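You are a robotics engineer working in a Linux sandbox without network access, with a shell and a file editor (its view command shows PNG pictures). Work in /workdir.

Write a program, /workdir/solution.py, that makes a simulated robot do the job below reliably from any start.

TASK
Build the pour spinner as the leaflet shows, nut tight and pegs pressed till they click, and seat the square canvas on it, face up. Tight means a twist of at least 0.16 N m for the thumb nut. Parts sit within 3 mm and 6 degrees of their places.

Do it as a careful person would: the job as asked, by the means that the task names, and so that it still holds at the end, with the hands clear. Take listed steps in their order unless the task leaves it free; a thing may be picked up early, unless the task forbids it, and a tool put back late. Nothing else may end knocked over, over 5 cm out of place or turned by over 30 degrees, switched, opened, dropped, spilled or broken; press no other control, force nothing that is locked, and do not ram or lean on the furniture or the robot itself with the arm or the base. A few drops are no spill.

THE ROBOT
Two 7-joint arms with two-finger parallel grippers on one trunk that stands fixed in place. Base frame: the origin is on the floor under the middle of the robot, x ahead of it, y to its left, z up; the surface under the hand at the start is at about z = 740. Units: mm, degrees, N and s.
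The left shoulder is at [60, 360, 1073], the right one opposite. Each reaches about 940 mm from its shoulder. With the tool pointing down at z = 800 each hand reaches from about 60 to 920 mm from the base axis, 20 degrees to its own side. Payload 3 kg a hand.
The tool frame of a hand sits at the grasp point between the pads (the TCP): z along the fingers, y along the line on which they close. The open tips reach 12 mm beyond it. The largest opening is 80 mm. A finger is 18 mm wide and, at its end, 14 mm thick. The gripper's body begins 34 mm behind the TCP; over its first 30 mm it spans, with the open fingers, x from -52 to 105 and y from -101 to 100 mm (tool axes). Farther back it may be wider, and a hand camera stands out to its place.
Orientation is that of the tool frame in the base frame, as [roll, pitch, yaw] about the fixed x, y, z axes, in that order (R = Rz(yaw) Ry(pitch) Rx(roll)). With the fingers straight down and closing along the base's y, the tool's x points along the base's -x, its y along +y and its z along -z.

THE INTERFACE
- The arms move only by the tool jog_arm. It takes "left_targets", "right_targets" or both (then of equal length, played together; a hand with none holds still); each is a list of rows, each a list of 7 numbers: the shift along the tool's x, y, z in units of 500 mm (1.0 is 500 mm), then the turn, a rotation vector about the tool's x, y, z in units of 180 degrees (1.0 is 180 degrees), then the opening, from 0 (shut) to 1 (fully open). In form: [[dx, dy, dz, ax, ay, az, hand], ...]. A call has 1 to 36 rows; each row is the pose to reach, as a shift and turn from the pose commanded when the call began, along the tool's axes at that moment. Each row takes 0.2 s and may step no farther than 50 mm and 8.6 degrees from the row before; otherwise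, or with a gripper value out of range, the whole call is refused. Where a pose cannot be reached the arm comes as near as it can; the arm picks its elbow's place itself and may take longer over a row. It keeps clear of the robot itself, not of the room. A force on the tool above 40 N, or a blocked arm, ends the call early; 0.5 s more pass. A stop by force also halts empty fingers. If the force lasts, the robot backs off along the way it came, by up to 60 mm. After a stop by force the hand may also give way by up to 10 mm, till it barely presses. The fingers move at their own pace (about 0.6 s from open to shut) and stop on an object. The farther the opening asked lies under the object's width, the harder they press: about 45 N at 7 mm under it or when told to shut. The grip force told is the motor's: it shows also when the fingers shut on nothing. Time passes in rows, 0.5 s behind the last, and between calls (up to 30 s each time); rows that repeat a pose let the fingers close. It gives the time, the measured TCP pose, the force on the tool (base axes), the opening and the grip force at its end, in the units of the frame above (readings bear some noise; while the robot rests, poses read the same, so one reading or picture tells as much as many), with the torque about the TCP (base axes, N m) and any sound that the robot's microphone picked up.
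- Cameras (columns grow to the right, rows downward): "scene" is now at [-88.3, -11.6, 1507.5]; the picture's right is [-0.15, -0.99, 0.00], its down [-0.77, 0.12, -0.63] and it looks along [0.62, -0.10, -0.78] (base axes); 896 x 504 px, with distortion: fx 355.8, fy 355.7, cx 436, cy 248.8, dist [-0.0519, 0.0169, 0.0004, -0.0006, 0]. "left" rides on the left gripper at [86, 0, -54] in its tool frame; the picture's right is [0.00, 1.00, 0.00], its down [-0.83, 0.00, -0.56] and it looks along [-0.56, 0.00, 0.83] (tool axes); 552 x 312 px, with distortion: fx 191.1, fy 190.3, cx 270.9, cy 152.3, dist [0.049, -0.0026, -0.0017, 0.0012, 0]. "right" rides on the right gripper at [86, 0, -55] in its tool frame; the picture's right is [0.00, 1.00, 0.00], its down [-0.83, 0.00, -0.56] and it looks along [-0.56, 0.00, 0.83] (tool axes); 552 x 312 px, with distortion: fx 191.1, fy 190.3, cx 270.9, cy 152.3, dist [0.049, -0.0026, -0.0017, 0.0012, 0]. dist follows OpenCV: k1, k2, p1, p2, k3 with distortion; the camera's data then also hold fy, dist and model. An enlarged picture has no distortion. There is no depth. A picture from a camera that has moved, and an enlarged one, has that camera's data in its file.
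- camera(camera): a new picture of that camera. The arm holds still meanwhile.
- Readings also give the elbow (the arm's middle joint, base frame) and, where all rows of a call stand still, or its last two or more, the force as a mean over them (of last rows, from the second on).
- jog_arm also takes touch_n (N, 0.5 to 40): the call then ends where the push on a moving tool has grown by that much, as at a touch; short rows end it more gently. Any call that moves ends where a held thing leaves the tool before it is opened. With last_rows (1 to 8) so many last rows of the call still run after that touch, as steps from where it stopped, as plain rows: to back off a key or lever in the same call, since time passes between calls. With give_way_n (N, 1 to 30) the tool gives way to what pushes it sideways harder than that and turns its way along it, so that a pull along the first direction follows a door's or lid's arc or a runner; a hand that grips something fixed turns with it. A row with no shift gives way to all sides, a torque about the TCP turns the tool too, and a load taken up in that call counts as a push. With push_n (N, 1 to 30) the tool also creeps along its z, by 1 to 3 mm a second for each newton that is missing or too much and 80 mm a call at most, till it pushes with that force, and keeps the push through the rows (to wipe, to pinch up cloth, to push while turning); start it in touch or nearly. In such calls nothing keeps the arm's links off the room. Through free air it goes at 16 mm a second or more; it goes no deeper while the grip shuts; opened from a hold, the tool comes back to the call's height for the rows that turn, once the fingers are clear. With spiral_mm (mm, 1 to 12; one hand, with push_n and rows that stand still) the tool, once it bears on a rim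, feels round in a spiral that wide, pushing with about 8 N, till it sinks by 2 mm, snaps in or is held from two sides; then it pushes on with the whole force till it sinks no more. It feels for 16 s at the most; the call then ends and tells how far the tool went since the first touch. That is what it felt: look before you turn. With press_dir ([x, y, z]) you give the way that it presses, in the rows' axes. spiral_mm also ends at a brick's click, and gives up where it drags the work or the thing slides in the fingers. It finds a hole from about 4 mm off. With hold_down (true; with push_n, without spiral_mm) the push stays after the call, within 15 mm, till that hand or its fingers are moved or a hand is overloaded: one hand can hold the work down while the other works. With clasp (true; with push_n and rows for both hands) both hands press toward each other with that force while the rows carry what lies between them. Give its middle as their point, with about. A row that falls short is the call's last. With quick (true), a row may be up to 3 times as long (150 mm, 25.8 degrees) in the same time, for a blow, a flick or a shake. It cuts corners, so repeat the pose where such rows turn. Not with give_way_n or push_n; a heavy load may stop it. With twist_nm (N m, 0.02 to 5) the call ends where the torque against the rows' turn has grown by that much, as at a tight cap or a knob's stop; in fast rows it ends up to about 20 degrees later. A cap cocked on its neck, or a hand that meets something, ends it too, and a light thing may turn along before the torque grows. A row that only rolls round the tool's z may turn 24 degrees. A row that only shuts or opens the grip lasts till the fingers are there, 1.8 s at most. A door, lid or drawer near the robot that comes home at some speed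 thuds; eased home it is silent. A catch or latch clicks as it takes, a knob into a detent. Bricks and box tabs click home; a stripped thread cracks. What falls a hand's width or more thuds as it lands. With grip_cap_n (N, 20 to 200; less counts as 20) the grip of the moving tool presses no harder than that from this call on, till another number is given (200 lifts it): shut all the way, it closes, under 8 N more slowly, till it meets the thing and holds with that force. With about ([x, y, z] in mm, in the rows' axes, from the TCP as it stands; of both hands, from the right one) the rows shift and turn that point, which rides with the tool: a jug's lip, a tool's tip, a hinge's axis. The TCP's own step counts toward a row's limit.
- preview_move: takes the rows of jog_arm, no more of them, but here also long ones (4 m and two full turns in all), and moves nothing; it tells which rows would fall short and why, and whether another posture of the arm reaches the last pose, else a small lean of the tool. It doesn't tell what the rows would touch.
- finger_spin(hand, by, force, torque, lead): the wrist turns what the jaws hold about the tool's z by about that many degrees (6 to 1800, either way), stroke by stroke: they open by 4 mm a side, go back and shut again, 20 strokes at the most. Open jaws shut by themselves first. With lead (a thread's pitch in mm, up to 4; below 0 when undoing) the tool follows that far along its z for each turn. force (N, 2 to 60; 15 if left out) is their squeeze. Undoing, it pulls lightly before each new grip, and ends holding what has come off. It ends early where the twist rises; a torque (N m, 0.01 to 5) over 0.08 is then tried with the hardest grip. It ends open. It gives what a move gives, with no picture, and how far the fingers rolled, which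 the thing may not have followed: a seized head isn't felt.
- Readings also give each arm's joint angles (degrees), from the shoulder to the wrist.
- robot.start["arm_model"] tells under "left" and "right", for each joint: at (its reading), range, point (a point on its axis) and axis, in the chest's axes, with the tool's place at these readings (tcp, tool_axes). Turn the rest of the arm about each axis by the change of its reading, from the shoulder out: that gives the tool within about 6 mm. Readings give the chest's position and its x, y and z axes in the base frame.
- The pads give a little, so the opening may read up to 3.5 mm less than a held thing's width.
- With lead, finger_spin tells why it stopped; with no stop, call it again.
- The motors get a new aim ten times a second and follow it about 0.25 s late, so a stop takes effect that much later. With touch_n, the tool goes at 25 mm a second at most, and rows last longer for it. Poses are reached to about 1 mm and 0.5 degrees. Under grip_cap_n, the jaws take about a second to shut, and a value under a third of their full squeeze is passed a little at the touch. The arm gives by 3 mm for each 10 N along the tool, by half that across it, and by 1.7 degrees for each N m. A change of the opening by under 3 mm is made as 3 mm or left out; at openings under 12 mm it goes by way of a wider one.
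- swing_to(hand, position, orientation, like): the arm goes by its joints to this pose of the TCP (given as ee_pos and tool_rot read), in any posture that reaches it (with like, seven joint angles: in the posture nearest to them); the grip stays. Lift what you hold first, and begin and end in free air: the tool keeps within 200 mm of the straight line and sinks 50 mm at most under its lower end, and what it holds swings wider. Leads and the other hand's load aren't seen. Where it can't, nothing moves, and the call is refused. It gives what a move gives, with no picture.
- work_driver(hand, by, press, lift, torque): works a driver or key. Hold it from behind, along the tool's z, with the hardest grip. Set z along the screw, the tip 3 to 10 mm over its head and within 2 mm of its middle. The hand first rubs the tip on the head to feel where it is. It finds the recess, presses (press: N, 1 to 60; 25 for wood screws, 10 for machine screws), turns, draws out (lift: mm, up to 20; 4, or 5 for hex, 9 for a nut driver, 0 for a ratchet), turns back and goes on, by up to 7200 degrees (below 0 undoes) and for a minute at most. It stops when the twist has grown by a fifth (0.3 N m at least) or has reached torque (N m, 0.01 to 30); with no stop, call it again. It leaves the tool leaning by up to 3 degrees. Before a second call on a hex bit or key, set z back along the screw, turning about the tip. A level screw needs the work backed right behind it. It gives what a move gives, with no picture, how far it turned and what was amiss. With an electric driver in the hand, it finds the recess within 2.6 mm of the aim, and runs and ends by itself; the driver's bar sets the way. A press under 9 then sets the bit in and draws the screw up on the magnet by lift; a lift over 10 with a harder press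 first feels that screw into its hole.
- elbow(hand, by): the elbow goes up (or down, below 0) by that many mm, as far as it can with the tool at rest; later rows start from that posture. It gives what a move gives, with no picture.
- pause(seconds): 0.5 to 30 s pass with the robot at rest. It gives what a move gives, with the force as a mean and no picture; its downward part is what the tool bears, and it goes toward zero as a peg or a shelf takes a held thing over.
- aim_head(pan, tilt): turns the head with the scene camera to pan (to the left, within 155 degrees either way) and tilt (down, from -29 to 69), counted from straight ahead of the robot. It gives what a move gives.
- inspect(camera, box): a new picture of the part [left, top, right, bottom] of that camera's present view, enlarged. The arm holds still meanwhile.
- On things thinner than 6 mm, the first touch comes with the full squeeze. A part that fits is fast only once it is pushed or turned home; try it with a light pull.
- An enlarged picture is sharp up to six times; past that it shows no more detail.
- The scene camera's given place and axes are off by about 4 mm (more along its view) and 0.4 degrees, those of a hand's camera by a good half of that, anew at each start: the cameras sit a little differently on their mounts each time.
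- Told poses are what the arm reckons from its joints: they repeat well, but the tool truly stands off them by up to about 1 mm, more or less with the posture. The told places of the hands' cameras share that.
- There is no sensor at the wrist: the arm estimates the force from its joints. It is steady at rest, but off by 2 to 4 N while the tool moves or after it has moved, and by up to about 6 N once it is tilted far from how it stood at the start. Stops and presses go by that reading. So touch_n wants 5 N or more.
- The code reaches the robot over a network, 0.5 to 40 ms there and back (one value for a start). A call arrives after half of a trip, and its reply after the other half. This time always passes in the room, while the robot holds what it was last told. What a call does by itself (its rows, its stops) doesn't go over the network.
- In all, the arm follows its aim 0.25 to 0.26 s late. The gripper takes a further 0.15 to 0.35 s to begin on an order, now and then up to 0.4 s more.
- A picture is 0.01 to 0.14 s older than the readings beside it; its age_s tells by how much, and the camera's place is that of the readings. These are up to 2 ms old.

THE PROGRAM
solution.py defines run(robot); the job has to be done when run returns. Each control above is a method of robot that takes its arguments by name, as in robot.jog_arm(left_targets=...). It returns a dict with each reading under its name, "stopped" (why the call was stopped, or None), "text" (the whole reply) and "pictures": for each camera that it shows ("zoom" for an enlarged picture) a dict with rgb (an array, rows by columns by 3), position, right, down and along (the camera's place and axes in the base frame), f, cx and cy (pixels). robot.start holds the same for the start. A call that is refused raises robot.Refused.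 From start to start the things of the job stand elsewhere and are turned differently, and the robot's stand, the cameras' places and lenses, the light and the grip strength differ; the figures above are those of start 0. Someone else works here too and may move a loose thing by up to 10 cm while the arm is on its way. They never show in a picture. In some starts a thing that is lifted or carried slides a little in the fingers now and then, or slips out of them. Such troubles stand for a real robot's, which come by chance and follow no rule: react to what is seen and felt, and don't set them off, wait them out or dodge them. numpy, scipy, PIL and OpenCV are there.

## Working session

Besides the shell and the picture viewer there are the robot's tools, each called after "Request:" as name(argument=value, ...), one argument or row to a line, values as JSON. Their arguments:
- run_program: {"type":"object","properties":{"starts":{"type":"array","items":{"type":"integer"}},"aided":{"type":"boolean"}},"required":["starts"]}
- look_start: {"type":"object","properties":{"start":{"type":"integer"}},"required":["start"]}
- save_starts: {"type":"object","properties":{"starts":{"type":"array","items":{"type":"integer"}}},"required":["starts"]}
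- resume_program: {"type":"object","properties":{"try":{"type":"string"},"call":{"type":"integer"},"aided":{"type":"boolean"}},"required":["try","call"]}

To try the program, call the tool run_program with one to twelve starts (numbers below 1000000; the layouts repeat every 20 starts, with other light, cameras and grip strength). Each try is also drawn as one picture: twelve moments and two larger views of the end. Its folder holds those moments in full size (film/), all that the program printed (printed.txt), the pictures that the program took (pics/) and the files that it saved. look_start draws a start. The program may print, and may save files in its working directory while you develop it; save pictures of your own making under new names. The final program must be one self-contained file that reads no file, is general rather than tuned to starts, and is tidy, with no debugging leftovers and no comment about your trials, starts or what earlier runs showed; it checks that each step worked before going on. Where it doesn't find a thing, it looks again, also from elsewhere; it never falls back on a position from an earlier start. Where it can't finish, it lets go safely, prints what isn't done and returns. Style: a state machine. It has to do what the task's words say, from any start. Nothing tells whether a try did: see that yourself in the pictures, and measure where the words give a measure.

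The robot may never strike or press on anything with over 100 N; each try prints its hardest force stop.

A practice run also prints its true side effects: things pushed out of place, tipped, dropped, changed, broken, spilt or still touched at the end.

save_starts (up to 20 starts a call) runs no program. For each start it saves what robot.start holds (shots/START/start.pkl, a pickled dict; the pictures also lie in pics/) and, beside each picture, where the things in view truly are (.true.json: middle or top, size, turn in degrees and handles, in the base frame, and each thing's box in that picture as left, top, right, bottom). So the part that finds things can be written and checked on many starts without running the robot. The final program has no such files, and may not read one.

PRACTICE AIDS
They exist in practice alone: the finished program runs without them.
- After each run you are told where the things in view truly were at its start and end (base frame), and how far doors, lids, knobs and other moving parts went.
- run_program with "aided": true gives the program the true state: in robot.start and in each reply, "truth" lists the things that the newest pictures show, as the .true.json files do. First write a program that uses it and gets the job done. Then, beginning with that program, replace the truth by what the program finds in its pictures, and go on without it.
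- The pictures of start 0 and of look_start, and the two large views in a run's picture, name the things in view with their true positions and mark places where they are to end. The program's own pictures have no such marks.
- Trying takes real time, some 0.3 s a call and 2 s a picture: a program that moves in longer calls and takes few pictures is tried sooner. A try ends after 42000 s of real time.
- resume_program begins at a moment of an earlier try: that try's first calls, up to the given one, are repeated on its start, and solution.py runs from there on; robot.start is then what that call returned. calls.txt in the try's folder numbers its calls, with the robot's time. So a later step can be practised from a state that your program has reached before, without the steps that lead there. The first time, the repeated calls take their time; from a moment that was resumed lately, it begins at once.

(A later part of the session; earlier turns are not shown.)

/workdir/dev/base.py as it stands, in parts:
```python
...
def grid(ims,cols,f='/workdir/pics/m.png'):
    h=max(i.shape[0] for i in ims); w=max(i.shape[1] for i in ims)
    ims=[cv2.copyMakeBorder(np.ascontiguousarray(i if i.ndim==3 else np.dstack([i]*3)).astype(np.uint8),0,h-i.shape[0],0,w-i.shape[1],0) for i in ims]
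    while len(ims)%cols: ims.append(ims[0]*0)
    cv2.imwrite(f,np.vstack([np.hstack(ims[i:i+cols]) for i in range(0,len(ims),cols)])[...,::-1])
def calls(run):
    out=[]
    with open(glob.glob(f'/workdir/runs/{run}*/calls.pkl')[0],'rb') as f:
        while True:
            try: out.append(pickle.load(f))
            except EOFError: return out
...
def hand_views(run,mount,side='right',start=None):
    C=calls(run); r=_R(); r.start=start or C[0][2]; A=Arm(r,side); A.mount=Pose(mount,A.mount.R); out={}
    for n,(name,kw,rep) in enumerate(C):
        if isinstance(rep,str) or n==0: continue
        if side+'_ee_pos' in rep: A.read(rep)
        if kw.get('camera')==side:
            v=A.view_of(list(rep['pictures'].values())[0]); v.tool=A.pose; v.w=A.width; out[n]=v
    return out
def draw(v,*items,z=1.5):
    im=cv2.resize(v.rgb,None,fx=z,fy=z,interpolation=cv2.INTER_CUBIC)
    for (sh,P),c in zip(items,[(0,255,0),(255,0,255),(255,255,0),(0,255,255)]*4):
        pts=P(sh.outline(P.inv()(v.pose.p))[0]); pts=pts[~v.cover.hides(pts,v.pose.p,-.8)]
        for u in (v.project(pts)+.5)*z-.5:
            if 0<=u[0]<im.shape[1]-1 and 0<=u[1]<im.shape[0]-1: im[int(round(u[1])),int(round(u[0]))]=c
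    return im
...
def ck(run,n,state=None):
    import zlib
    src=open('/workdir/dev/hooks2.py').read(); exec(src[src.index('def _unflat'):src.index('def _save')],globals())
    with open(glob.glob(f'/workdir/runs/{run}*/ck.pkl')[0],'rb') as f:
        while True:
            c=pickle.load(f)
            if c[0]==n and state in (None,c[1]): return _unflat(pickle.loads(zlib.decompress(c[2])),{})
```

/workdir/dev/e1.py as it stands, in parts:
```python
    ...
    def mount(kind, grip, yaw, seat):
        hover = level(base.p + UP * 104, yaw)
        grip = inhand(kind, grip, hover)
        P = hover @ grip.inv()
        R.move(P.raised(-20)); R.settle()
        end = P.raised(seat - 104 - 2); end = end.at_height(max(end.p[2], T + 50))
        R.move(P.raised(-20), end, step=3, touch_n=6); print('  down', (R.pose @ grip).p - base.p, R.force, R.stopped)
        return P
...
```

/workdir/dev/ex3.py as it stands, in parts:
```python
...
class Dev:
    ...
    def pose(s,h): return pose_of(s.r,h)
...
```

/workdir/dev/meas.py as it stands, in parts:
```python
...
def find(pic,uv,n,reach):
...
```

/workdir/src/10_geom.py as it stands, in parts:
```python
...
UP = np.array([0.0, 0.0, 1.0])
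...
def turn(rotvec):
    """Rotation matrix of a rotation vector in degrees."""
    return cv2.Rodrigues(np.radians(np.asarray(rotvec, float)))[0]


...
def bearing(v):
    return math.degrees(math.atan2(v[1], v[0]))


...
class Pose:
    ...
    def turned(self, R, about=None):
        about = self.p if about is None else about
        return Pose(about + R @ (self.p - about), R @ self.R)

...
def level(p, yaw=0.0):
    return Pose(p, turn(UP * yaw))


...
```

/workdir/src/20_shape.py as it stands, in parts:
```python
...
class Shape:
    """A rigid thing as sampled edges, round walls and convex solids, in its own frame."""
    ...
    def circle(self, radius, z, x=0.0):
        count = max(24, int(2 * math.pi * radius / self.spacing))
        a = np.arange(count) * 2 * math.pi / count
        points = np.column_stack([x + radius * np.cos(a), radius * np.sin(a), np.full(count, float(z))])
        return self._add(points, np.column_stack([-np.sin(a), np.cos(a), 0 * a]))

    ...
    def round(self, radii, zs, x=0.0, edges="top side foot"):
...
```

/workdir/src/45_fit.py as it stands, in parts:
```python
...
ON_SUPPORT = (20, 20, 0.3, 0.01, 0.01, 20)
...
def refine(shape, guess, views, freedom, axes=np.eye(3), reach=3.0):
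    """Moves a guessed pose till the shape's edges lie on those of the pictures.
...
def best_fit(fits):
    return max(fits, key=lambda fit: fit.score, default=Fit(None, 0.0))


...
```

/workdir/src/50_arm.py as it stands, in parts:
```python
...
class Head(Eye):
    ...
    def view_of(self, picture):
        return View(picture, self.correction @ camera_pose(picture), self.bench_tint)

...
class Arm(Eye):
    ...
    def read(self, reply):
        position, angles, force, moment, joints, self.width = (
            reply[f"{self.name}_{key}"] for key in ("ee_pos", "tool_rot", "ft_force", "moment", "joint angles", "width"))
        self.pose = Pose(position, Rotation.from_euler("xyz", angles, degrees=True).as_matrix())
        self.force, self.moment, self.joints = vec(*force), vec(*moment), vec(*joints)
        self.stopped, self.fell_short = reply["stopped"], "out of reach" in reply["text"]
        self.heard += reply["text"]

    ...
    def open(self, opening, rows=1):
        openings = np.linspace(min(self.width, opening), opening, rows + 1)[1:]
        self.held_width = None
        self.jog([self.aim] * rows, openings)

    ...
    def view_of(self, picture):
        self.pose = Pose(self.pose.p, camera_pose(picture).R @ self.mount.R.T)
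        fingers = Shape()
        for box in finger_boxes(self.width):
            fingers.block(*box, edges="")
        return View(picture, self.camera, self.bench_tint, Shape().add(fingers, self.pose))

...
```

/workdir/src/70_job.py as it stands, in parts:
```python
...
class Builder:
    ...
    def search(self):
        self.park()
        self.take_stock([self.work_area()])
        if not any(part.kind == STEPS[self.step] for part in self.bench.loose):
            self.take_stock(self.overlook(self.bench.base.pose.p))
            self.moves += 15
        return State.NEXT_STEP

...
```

```bash
cd /workdir && cat > dev/pp.py <<'EOF'
# pp.py RUN... : peg press table
import sys,glob,re,pickle,numpy as np
for run in sys.argv[1:]:
  for d in sorted(glob.glob(f'/workdir/runs/{run}*')):
    L=open(d+'/dev.txt').read().split('\n'); T={int(l.split()[0]):l for l in open(d+'/trace.txt')}
    out=[]
    for i,l in enumerate(L):
        m=re.match(r'\[(\d+)\] == press_home',l)
        if not m: continue
        n=int(m[1]); e=next((int(re.match(r'\[(\d+)',x)[1]) for x in L[i+1:] if '==' in x),n)
        lo=re.search(r'lower_to ([\d.]+) off \[(.*)\]',L[i-1]); h0=float(lo[1])
        pin=[x for x in L[:i] if 'measure_pin' in x][-1]; ps=re.search(r's=([\d.]+)',pin)[1]
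        def g(k):
            a=re.findall(r'\[([-\d., ]+)\]',T[k]); return [np.array(eval(x)) for x in a[:3]]
        z0=g(n)[0][2]; sn=[k for k in range(n,e+1) if 'snap' in T[k]]
        p=g(n)[0]
        if sn: k=sn[0]; out.append(f'{h0:.0f}>S{g(k-1)[2][2]:.0f}/{g(k)[2][2]:.0f}N@{h0+g(k)[0][2]-z0:.1f}')
        else:
            k=max(range(n,e+1),key=lambda k:g(k)[2][2]); out.append(f'{h0:.0f}>x#{n}:{g(k)[2][2]:.0f}N@{h0+g(k)[0][2]-z0:.1f}(pin{ps})')
    print(d.split('/')[-1],' '.join(out))
EOF
python3 dev/pp.py 017 019; grep -n "stopped" runs/019_start27/trace.txt | grep -v "as much as" | cut -c1-420 | head -3
```

```text
017_start0 70>S21/20N@60.5 69>S17/18N@60.3 70>S17/18N@61.1 69>S15/18N@60.3
017_start1 70>S18/16N@61.8 70>S18/16N@60.7 70>S12/10N@62.7 70>S18/18N@60.6
017_start2 70>S17/19N@59.9 69>S10/9N@61.6 69>S15/15N@60.5 69>S17/16N@60.6
017_start3 69>S20/18N@59.5 69>S17/17N@60.8 69>S12/14N@60.7 69>S15/15N@61.2
017_start5 70>S19/18N@60.6 70>S14/13N@60.7 70>S17/16N@61.3 69>S12/12N@61.3
017_start6 69>S15/13N@61.4 69>S18/18N@60.3 69>S16/15N@62.1 70>S16/17N@60.4
017_start7 70>S19/18N@61.6 69>S18/18N@60.4 70>S19/16N@61.7 68>S10/10N@61.3
017_start8 69>S14/12N@61.3 69>S17/17N@60.7 69>S15/13N@60.9 69>S15/17N@60.5
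017_start9 
019_start20 70>S15/13N@61.3 69>x#270:35N@56.6(pin0.94)
019_start21 70>S30/29N@58.6 70>S16/16N@60.5 72>S13/12N@62.6 69>S20/20N@60.1
019_start22 
019_start23 69>S12/10N@61.1 70>S19/19N@60.6 69>S14/15N@61.5 69>S17/20N@60.6
019_start24 72>x#193:11N@70.8(pin0.90) 72>x#211:12N@70.7(pin0.93) 73>x#226:11N@70.9(pin0.90) 72>x#243:11N@70.3(pin0.92) 69>S13/13N@61.1 69>S15/15N@60.8 73>x#345:13N@70.4(pin0.93) 87>x#363:11N@85.6(pin0.33) 87>x#380:10N@85.6(pin0.34) 87>x#397:11N@85.8(pin0.27) 71>S14/18N@60.9 73>x#475:11N@70.8(pin0.42) 70>S16/20N@60.9
019_start25 69>S20/19N@60.3 69>S18/20N@59.7 69>S21/21N@60.6 68>S12/15N@59.6
019_start26 70>S16/21N@60.5 69>S13/13N@60.4 72>x#300:11N@71.0(pin0.88) 72>S17/14N@61.6 70>S16/21N@60.1
019_start27 72>x#198:11N@70.2(pin0.74) 70>S14/10N@60.4 69>S13/16N@60.1 69>S10/7N@61.7 70>S13/12N@60.6
019_start28 71>S18/19N@60.2 69>S14/18N@61.0 72>x#312:14N@69.9(pin0.78) 86>x#329:11N@84.9(pin0.33) 86>x#346:12N@85.1(pin0.18) 86>x#363:13N@84.8(pin0.19) 86>x#398:16N@84.6(pin0.34) 72>x#450:12N@70.5(pin0.20) 69>S11/11N@61.4 87>x#522:11N@85.3(pin0.35) 86>x#539:13N@85.1(pin0.35) 86>x#556:12N@84.6(pin0.30) 69>S12/12N@61.6
019_start29 69>S15/13N@61.6 70>S17/15N@60.1 69>S9/12N@61.9 72>S12/10N@60.6
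019_start40 69>S18/18N@60.1 72>x#260:9N@70.4(pin0.85) 69>S15/15N@60.1 69>S16/15N@61.7 70>S17/18N@60.3
019_start41 69>S17/16N@61.6 69>S19/19N@60.0 69>S14/15N@61.9 69>S21/19N@60.1
74:74 113.4 jog_arm r {'right_targets': 7, 'touch_n': 6} [434.0, 30.0, 754.3] [-180.0, -0.4, -80.1] [-1.1, 1.5, -1.3] 28.8 38.1 [-1.5, 46.7, 43.8, 121.8, -58.9, 36.5, -14.9] right joints allow a turn about the tool's z of: [210.0, -200.0] | stops so far: 1, the hardest at 40 N | stopped in row 7 (right hand): the force on the tool passed its limit at 40 N (the readings are from after the stop); the commanded pose is 
161:161 408.1 finger_spin r {'hand': 'right', 'by': 1800, 'force': 15, 'torque': 0.27, 'lead': 1.25} [608.8, -139.4, 823.5] [-179.8, 0.4, -144.0] [-1.3, 0.3, -1.5] 45.2 0.0 [70.4, 43.8, -49.7, 115.0, 48.8, 44.3, -45.1] stops so far: 1, the hardest at 40 N | fingers rolled: 175.0 | strokes: 4 | stopped: the twist at the wrist rose to the torque asked for
163:163 426.7 finger_spin r {'hand': 'right', 'by': 1800, 'force': 15, 'torque': 0.27, 'lead': 1.25} [608.8, -139.7, 823.2] [179.9, 0.1, -87.6] [-0.4, 0.7, -0.1] 44.8 0.0 [59.6, 36.9, -37.9, 116.1, 36.0, 39.1, -94.2] stops so far: 1, the hardest at 40 N | fingers rolled: 39.0 | strokes: 2 | stopped: the twist at the wrist rose to the torque asked for
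```

```bash
cd /workdir && awk -F'[][]' '$2<=30 || ($2>=108 && $2<=128)' runs/019_start22/dev.txt | cut -c1-190; grep calibrate runs/019_start41/dev.txt
```

```text
[0] == survey  
[7]    refine calibrate  s=0.65 at [ 5.5  0.4 -2.4] d=[ 5.45  0.37 -2.42] r=[-0. -0.  0.]
[15]    refine calibrate  s=1.00 at [-0.7  0.6  0.1] d=[-0.74  0.62  0.11] r=[ 0. -0. -0.]
[19]    refine survey base s=0.85 at [609.6 -43.9 740. ] d=[ 4.78 -1.74 -0.01] r=[-0. -0.  0.]
[22]    refine measure_base base s=0.88 at [610.  -41.4 740.2] d=[0.43 2.47 0.28] r=[-0.  0. -0.]
[26]    refine measure_base base s=0.87 at [610.4 -41.3 740.2] d=[0.32 0.16 0.  ] r=[-0.  0. -0.]
[27]    refine measure_base base s=0.89 at [610.4 -41.2 740.3] d=[0.03 0.04 0.05] r=[-0.  0. -0.]
[30]    refine survey canvas s=0.66 at [ 589.8 -259.7  775.2] d=[-1.4  -2.98 -0.16] r=[-0.   0.  -0.1]
[30]    find_parts ring 0.94 [457.  31. 746.] t0 | 0.94 [457.  31. 746.] t0
[30]    find_parts hub 0.83 [ 368. -168.  755.] t0 | 0.83 [ 368. -168.  755.] t0
[30]    find_parts blue arm 0.87 [603.  91. 753.] t0
[30]    find_parts orange arm 0.73 [714. 144. 753.] t0
[30]    find_parts nut 0.96 [585. 213. 747.] t0
[30]    find_parts peg 0.93 [495. 169. 752.] t90 | 0.92 [ 500. -121.  752.] t90 | 0.91 [438. 125. 752.] t90 | 0.88 [401.  23. 752.] t90
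[30]    refine survey leaflet s=0.87 at [757.2 -95.7 740.3] d=[-2.82 -3.71 -0.04] r=[-0.  -0.   0.6]
[30] == next_step  
[30]    choose right cost 0.9 [457.  31. 754.] yaw 0 lean 0 direct
[30] == approach ring [456.58  30.75 740.29] rv[-0.  0.  0.]
[30]    choose right cost 0.9 [457.  31. 754.] yaw 0 lean 0 direct
[108]    lower_to 55.1 off [0.99 1.02]
[111]    lower_to 54.4 off [1.13 1.21]
[111] == let_go blue arm 
[114] == check blue arm 
[115]    refine check blue arm s=0.80 at [610.6 -40.7 791.4] d=[ 0.25  0.5  -0.86] r=[-0.1  0.   0.1]
[115] == next_step blue arm 
[115]    choose right cost 4.6 [662. 144. 754.] yaw 180 lean 0 direct
[115] == approach orange arm [714.48 144.03 740.28] rv[ 0.   0.  -0.4]
[115]    choose right cost 4.6 [662. 144. 754.] yaw 180 lean 0 direct
[119]    refine locate orange arm s=0.60 at [714.1 147.7 740.3] d=[-0.39  3.66  0.01] r=[ 0.   0.  -0.3]
[119]    find_parts orange arm 
[119] == search orange arm 
[123]    find_parts orange arm 0.72 [714. 144. 753.] t0
[123]    find_parts nut 0.96 [585. 213. 747.] t0
[123]    find_parts peg 0.93 [495. 169. 752.] t90 | 0.92 [438. 125. 752.] t90 | 0.89 [401.  23. 752.] t90 | 0.80 [ 557. -167.  752.] t138
[123] == next_step orange arm 
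[123]    choose right cost 4.2 [662. 144. 754.] yaw 180 lean 0 direct
[123] == approach orange arm [714.15 144.02 740.28] rv[ 0.   0.  -0.4]
[123]    choose right cost 4.2 [662. 144. 754.] yaw 180 lean 0 direct
[127]    refine locate orange arm s=0.58 at [713.9 147.9 740.3] d=[-0.27  3.84 -0.  ] r=[ 0.  -0.  -0.3]
[127]    find_parts orange arm 
[127] == search orange arm 
[7]    refine calibrate  s=0.33 at [ 1.  -1.7  0.2] d=[ 1.02 -1.75  0.19] r=[-0.  0.  0.]
[15]    refine calibrate  s=1.00 at [ 1.3 -1.7  1.7] d=[ 1.26 -1.71  1.67] r=[-0.  0.  0.]
```

```bash
cd /workdir && cat > dev/a8.py <<'EOF'
exec(open('/workdir/dev/base.py').read())
run='019_start22'; b=ck(run,119); V=hand_views(run,b.fitter.mount.p); C=calls(run)
w=V[119]; w.bench_tint=b.fitter.bench_tint
part=b.part
f=refine(part.shape,part.pose,[w],ON_SUPPORT,reach=6)
g=refine(part.shape,level((719,147,740.3),0),[w],ON_SUPPORT,reach=3); print(f.score,g.score,g.pose.p)
h=b.head.view_of(C[123][2]['pictures']['zoom'])
grid([draw(w,(part.shape,f.pose),(part.shape,g.pose),z=1),h.rgb],2)
print(w.rgb.shape,h.rgb.shape)
EOF
python3 dev/a8.py
```

```text
0.6034912718204489 0.9517766497461929 [720.11 147.62 740.21]
(315, 552, 3) (506, 896, 3)
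```

View /workdir/pics/m.png

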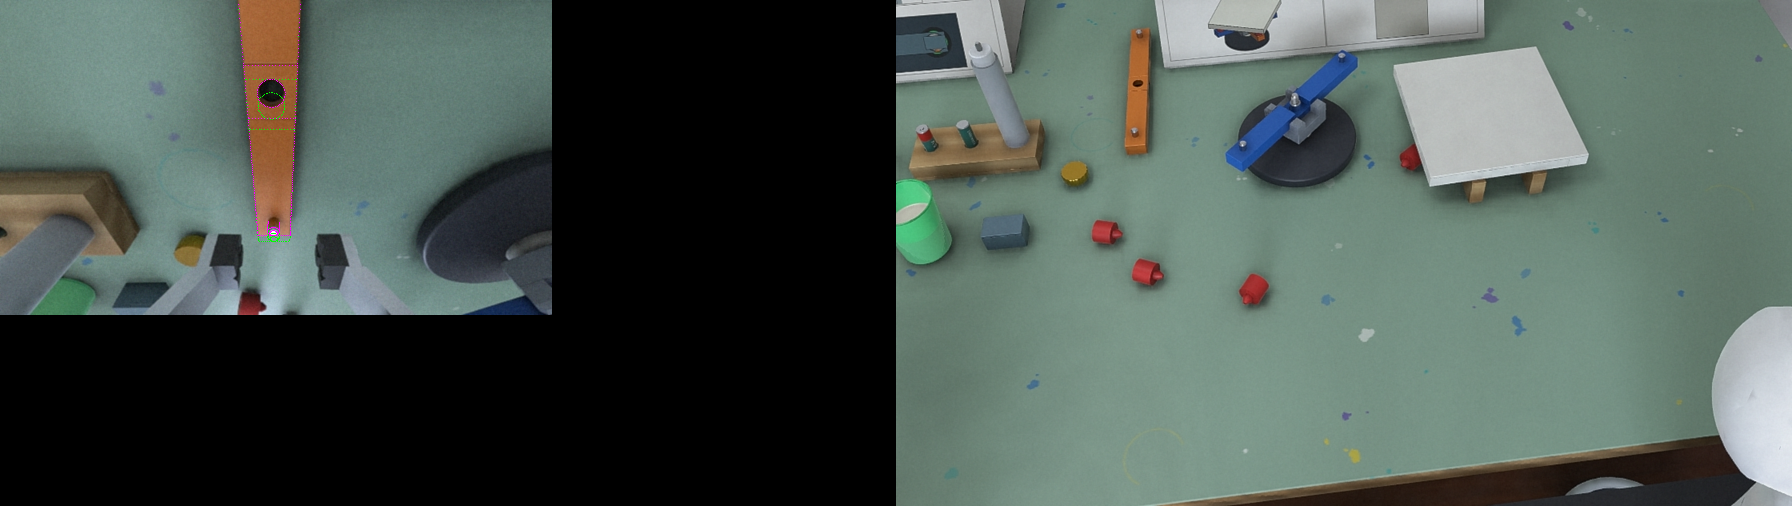

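```bash
cd /workdir
cat > dev/sl.py <<'EOF'
import sys,glob,re,numpy as np
for run in sys.argv[1:]:
  for d in sorted(glob.glob(f'/workdir/runs/{run}*')):
    L=open(d+'/dev.txt').read().split('\n'); T={int(l.split()[0]):l for l in open(d+'/trace.txt')}
    for i,l in enumerate(L):
        m=re.match(r'\[(\d+)\] TROUBLE the part slipped',l)
        if not m: continue
        n=int(m[1]); g=[x for x in L[:i] if '== grasp' in x or '== take_canvas' in x][-1]; k=int(g[1:g.index(']')])+3
        pos=lambda k:np.array(eval(re.findall(r'\[([-\d., ]+)\]',T[k])[0]))
        kind=re.search(r'== \w+ ([a-z ]+)',g)[1].strip()
        nx=next((x for x in L[i:] if '== grasp' in x),'')
        print(d[-7:],n,kind,'dt',round(float(T[n].split()[1])-float(T[k].split()[1]),1),'from',pos(k).round(),'at',pos(n).round(),re.findall(r'\] ([\d.]+ [\d.]+) \[',T[n]),re.findall(r'row \d+',T[n]),'->',nx[nx.find('[',2):][:60])
EOF
python3 dev/sl.py 019; grep -h measure_grip runs/019_start2[1378]/dev.txt | awk '{print}' | head -0; for s in 21 23 27; do grep -B3 "== set_down" runs/019_start$s/dev.txt | grep -B1 measure_grip | cut -c1-150; done
```

```text
start20 226 peg dt 3.0 from [434.  32. 753.] at [523. -15. 850.] ['0.0 18.2'] ['row 7'] -> [361.62 -31.8  751.77] rv[ 86.4  56.4 -86.4]
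start22 74 peg dt 1.3 from [ 497. -117.  757.] at [ 497. -117.  812.] ['0.0 29.5'] ['row 3'] -> [606.83  93.28 740.19] rv[0.  0.  2.6]
start23 55 hub dt 1.3 from [ 412. -372.  756.] at [ 413. -371.  811.] ['39.7 0.0'] ['row 3'] -> [ 411.91 -378.35  740.86] rv[-0.  -0.  63.4]
start23 287 peg dt 1.4 from [528.  84. 758.] at [528.  83. 813.] ['0.0 18.7'] ['row 3'] -> [432.88  45.17 752.91] rv[ 113.1   25.7 -113.1]
start23 321 peg dt 1.2 from [455.   4. 755.] at [454.   3. 810.] ['0.0 20.7'] ['row 3'] -> [445.74  24.59 753.11] rv[-74.   66.1  74. ]
start25 117 nut dt 2.5 from [593.  78. 754.] at [614.  40. 822.] ['0.0 17.2'] ['row 4'] -> [629.97  42.54 754.26] rv[-102.2   40.2  102.2]
start25 133 nut dt 3.6 from [623.  50. 757.] at [508.  35. 799.] ['0.0 20.5'] ['row 8'] -> [578.77  32.63 739.93] rv[-0.  0. -0.]
start25 200 peg dt 4.1 from [426.  32. 754.] at [668. -44. 845.] ['0.0 19.7'] ['row 13'] -> [624.55 -27.22 739.89] rv[0. 0. 0.]
start25 264 peg dt 2.7 from [474. -11. 754.] at [517. -26. 822.] ['0.0 20.6'] ['row 6'] -> [497.88 -18.71 739.91] rv[0. 0. 0.]
start26 350 peg dt 4.8 from [421.  46. 756.] at [420.  46. 788.] ['0.0 22.1'] ['row 13'] -> [440.72 -55.66 739.12] rv[-0.  0.  0.]
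start28 168 nut dt 4.5 from [586. 219. 756.] at [460.  84. 802.] ['0.0 15.8'] ['row 14'] -> [485.67 113.13 740.39] rv[-0.  0.  0.]
start28 422 peg dt 2.4 from [420.  42. 755.] at [468.  36. 833.] ['0.0 18.9'] ['row 4'] -> [429.33  43.79 740.4 ] rv[-0.  0.  0.]
[338]    refine fit_from peg s=0.41 at [ 671.6 -201.9  840.9] d=[-1.02  1.04 -0.  ] r=[-0. -0.  0.]
[338]    measure_grip False [ 1.53 -0.69 13.15] rv[ 142.2 -109.1   -1.6]
[157]    refine fit_from nut s=0.68 at [ 611.1 -140.   844. ] d=[ 0.12  0.21 -0.  ] r=[-0.  0.  0.]
[157]    measure_grip False [ 0.12  0.64 14.1 ] rv[-46.6 173.9  -0. ]
[258]    refine fit_from peg s=0.41 at [548.  -75.7 841.4] d=[-0.25 -0.04  0.  ] r=[ 0. -0. -0.]
[258]    measure_grip False [-0.21 -1.07 14.24] rv[-142.8  109.6    0. ]
```

```bash
cd /workdir && cat > dev/a9.py <<'EOF'
exec(open('/workdir/dev/base.py').read())
ims=[]
for run,n in (('019_start21',338),('019_start23',157),('019_start27',258)):
    b=ck(run,n); V=hand_views(run,b.fitter.mount.p); w=V[n]
    ims+=[draw(w,(b.part.shape,w.tool@b.grip),z=0.8)]
import re
for run in ('019_start20','019_start40','019_start24'):
    n=[int(re.match(r'\[(\d+)',l)[1]) for l in open(f'runs/{run}/dev.txt') if 'fit_from hub' in l][0]
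    print([l.strip() for l in open(f'runs/{run}/dev.txt') if l.startswith(f'[{n}]')][:2])
    b=ck(run,n); V=hand_views(run,b.fitter.mount.p); w=V[n]
    ims+=[draw(w,(b.part.shape,w.tool@b.grip),z=0.8)]
grid(ims,3)
EOF
python3 dev/a9.py
```

```text
['[64]    refine fit_from hub s=0.35 at [608.3 -91.5 843.5] d=[-1.75 -1.62 -0.01] r=[ 0. -0.  0.]', '[64]    measure_grip True [ 0.09  0.01 17.88] rv[  -0.1 -179.3    0.1]']
['[58]    refine fit_from hub s=0.84 at [610.  -89.8 842.7] d=[ 0.15  0.43 -0.  ] r=[-0. -0.  0.]', '[58]    measure_grip True [-0.62  0.02 15.24] rv[  -0. -180.   -0.]']
['[57]    refine fit_from hub s=0.66 at [659.5 -88.  843.3] d=[0.65 1.14 0.  ] r=[ 0. -0. -0.]', '[57]    measure_grip True [-0.23 -0.06 13.88] rv[  0.  179.9   0.1]']
```

View /workdir/pics/m.png

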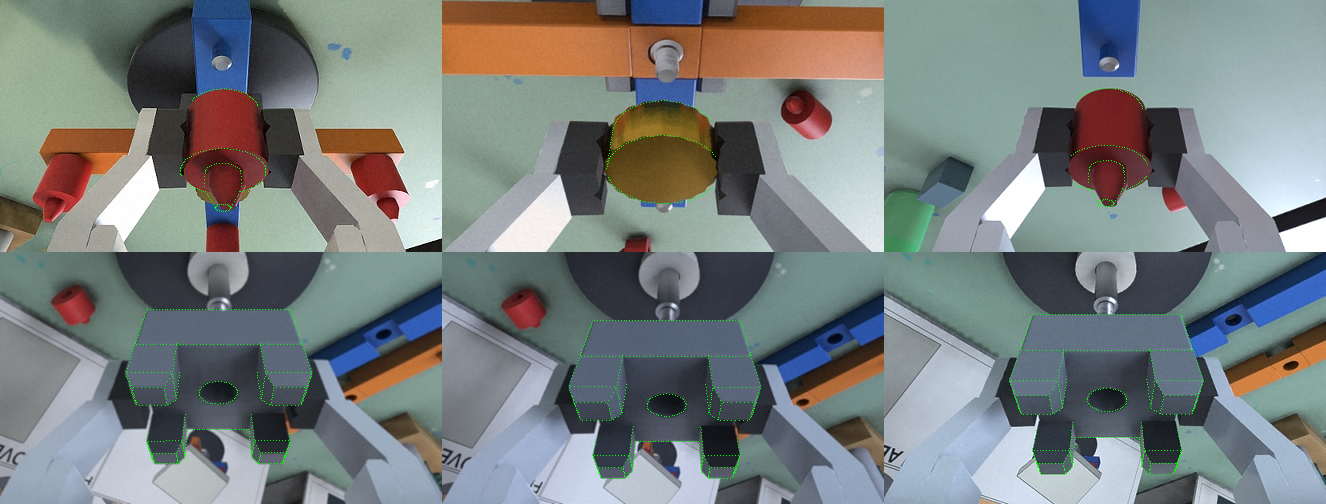

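```bash
cd /workdir
awk -F'[][]' '$2>=120 && $2<=130' runs/019_start25/dev.txt | cut -c1-150; python3 - <<'EOF'
exec(open('/workdir/dev/base.py').read())
C=calls('019_start25'); ims=[]
for n in range(118,130):
    if C[n][0]=='inspect' and C[n][1]['camera']!='scene': ims.append(C[n][2]['pictures']['zoom']['rgb'])
C=calls('019_start41')
import re
n=[int(re.match(r'\[(\d+)',l)[1]) for l in open('runs/019_start41/dev.txt') if 'locate nut' in l][0]
ims.append(C[n][2]['pictures']['zoom']['rgb'])
grid(ims,2)
EOF
```

```text
[120] == search nut 
[124]    find_parts nut 0.97 [626.  47. 754.] t90
[124]    find_parts peg 0.94 [ 493. -125.  752.] t90 | 0.91 [555. -82. 752.] t90 | 0.91 [ 517. -209.  752.] t90 | 0.90 [484. -55. 752.] t90
[124] == next_step nut 
[124]    choose right cost 1.2 [624.  48. 757.] yaw 144 lean 47 release [438.  27. 757.]
[124] == approach nut [631.2   42.63 754.26] rv[-106.9   34.3  106.9]
[124]    choose right cost 1.2 [624.  48. 757.] yaw 144 lean 47 release [438.  27. 757.]
[128]    refine locate nut s=0.61 at [633.2  41.8 754.3] d=[ 1.96 -0.84  0.01] r=[-0. -0.  0.]
[128]    find_parts nut 0.62 [625.  47. 754.] t90
[128]    choose right cost 0.1 [623.  49. 757.] yaw 137 lean 47 release [438.  27. 757.]
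[128] == grasp nut [629.97  42.54 754.26] rv[-102.2   40.2  102.2]
```

View /workdir/pics/m.png

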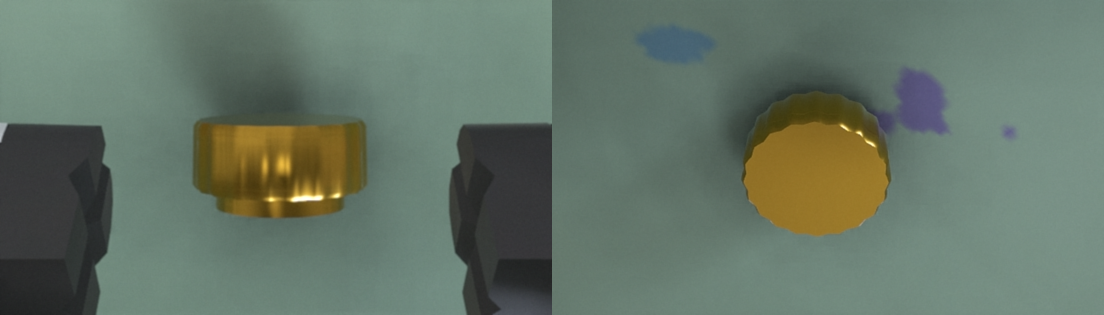

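```bash
cd /workdir && python3 - <<'EOF'
exec(open('/workdir/dev/base.py').read())
run='019_start25'; b=ck(run,128); w=hand_views(run,b.fitter.mount.p)[128]; w.bench_tint=b.fitter.bench_tint
res=[]
for rc,zc,rh in product((10,10.5,11),(2.6,3.1,3.6),(14,14.3,14.6)):
    sh=Shape(0.8).round((rh,rh),(zc,14)).round((rc,rc),(0,zc),edges="foot side").circle(4.3,0)
    for flip in (0,180):
        P=b.part.pose.turned(turn(UP*flip),b.part.middle)
        f=best_fit(refine(sh,P.turned(turn(UP*a),b.part.middle),[w],ON_SUPPORT) for a in (-8,0,8)); res.append((round(f.score,2),rc,zc,rh,flip,round(bearing(f.pose.R[:,2]))))
print(sorted(res)[::-1][:6]); print(max(r for r in res if r[4]==0),max(r for r in res if r[4]==180))
EOF
```

```text
[(0.97, 11, 3.1, 14, 180, -35), (0.96, 11, 2.6, 14, 180, -35), (0.96, 10.5, 3.1, 14, 180, -35), (0.94, 11, 3.1, 14.3, 180, -35), (0.92, 10.5, 3.1, 14.3, 180, -36), (0.92, 10, 3.1, 14, 180, -35)]
(0.41, 10, 3.1, 14.6, 0, 138) (0.97, 11, 3.1, 14, 180, -35)
```

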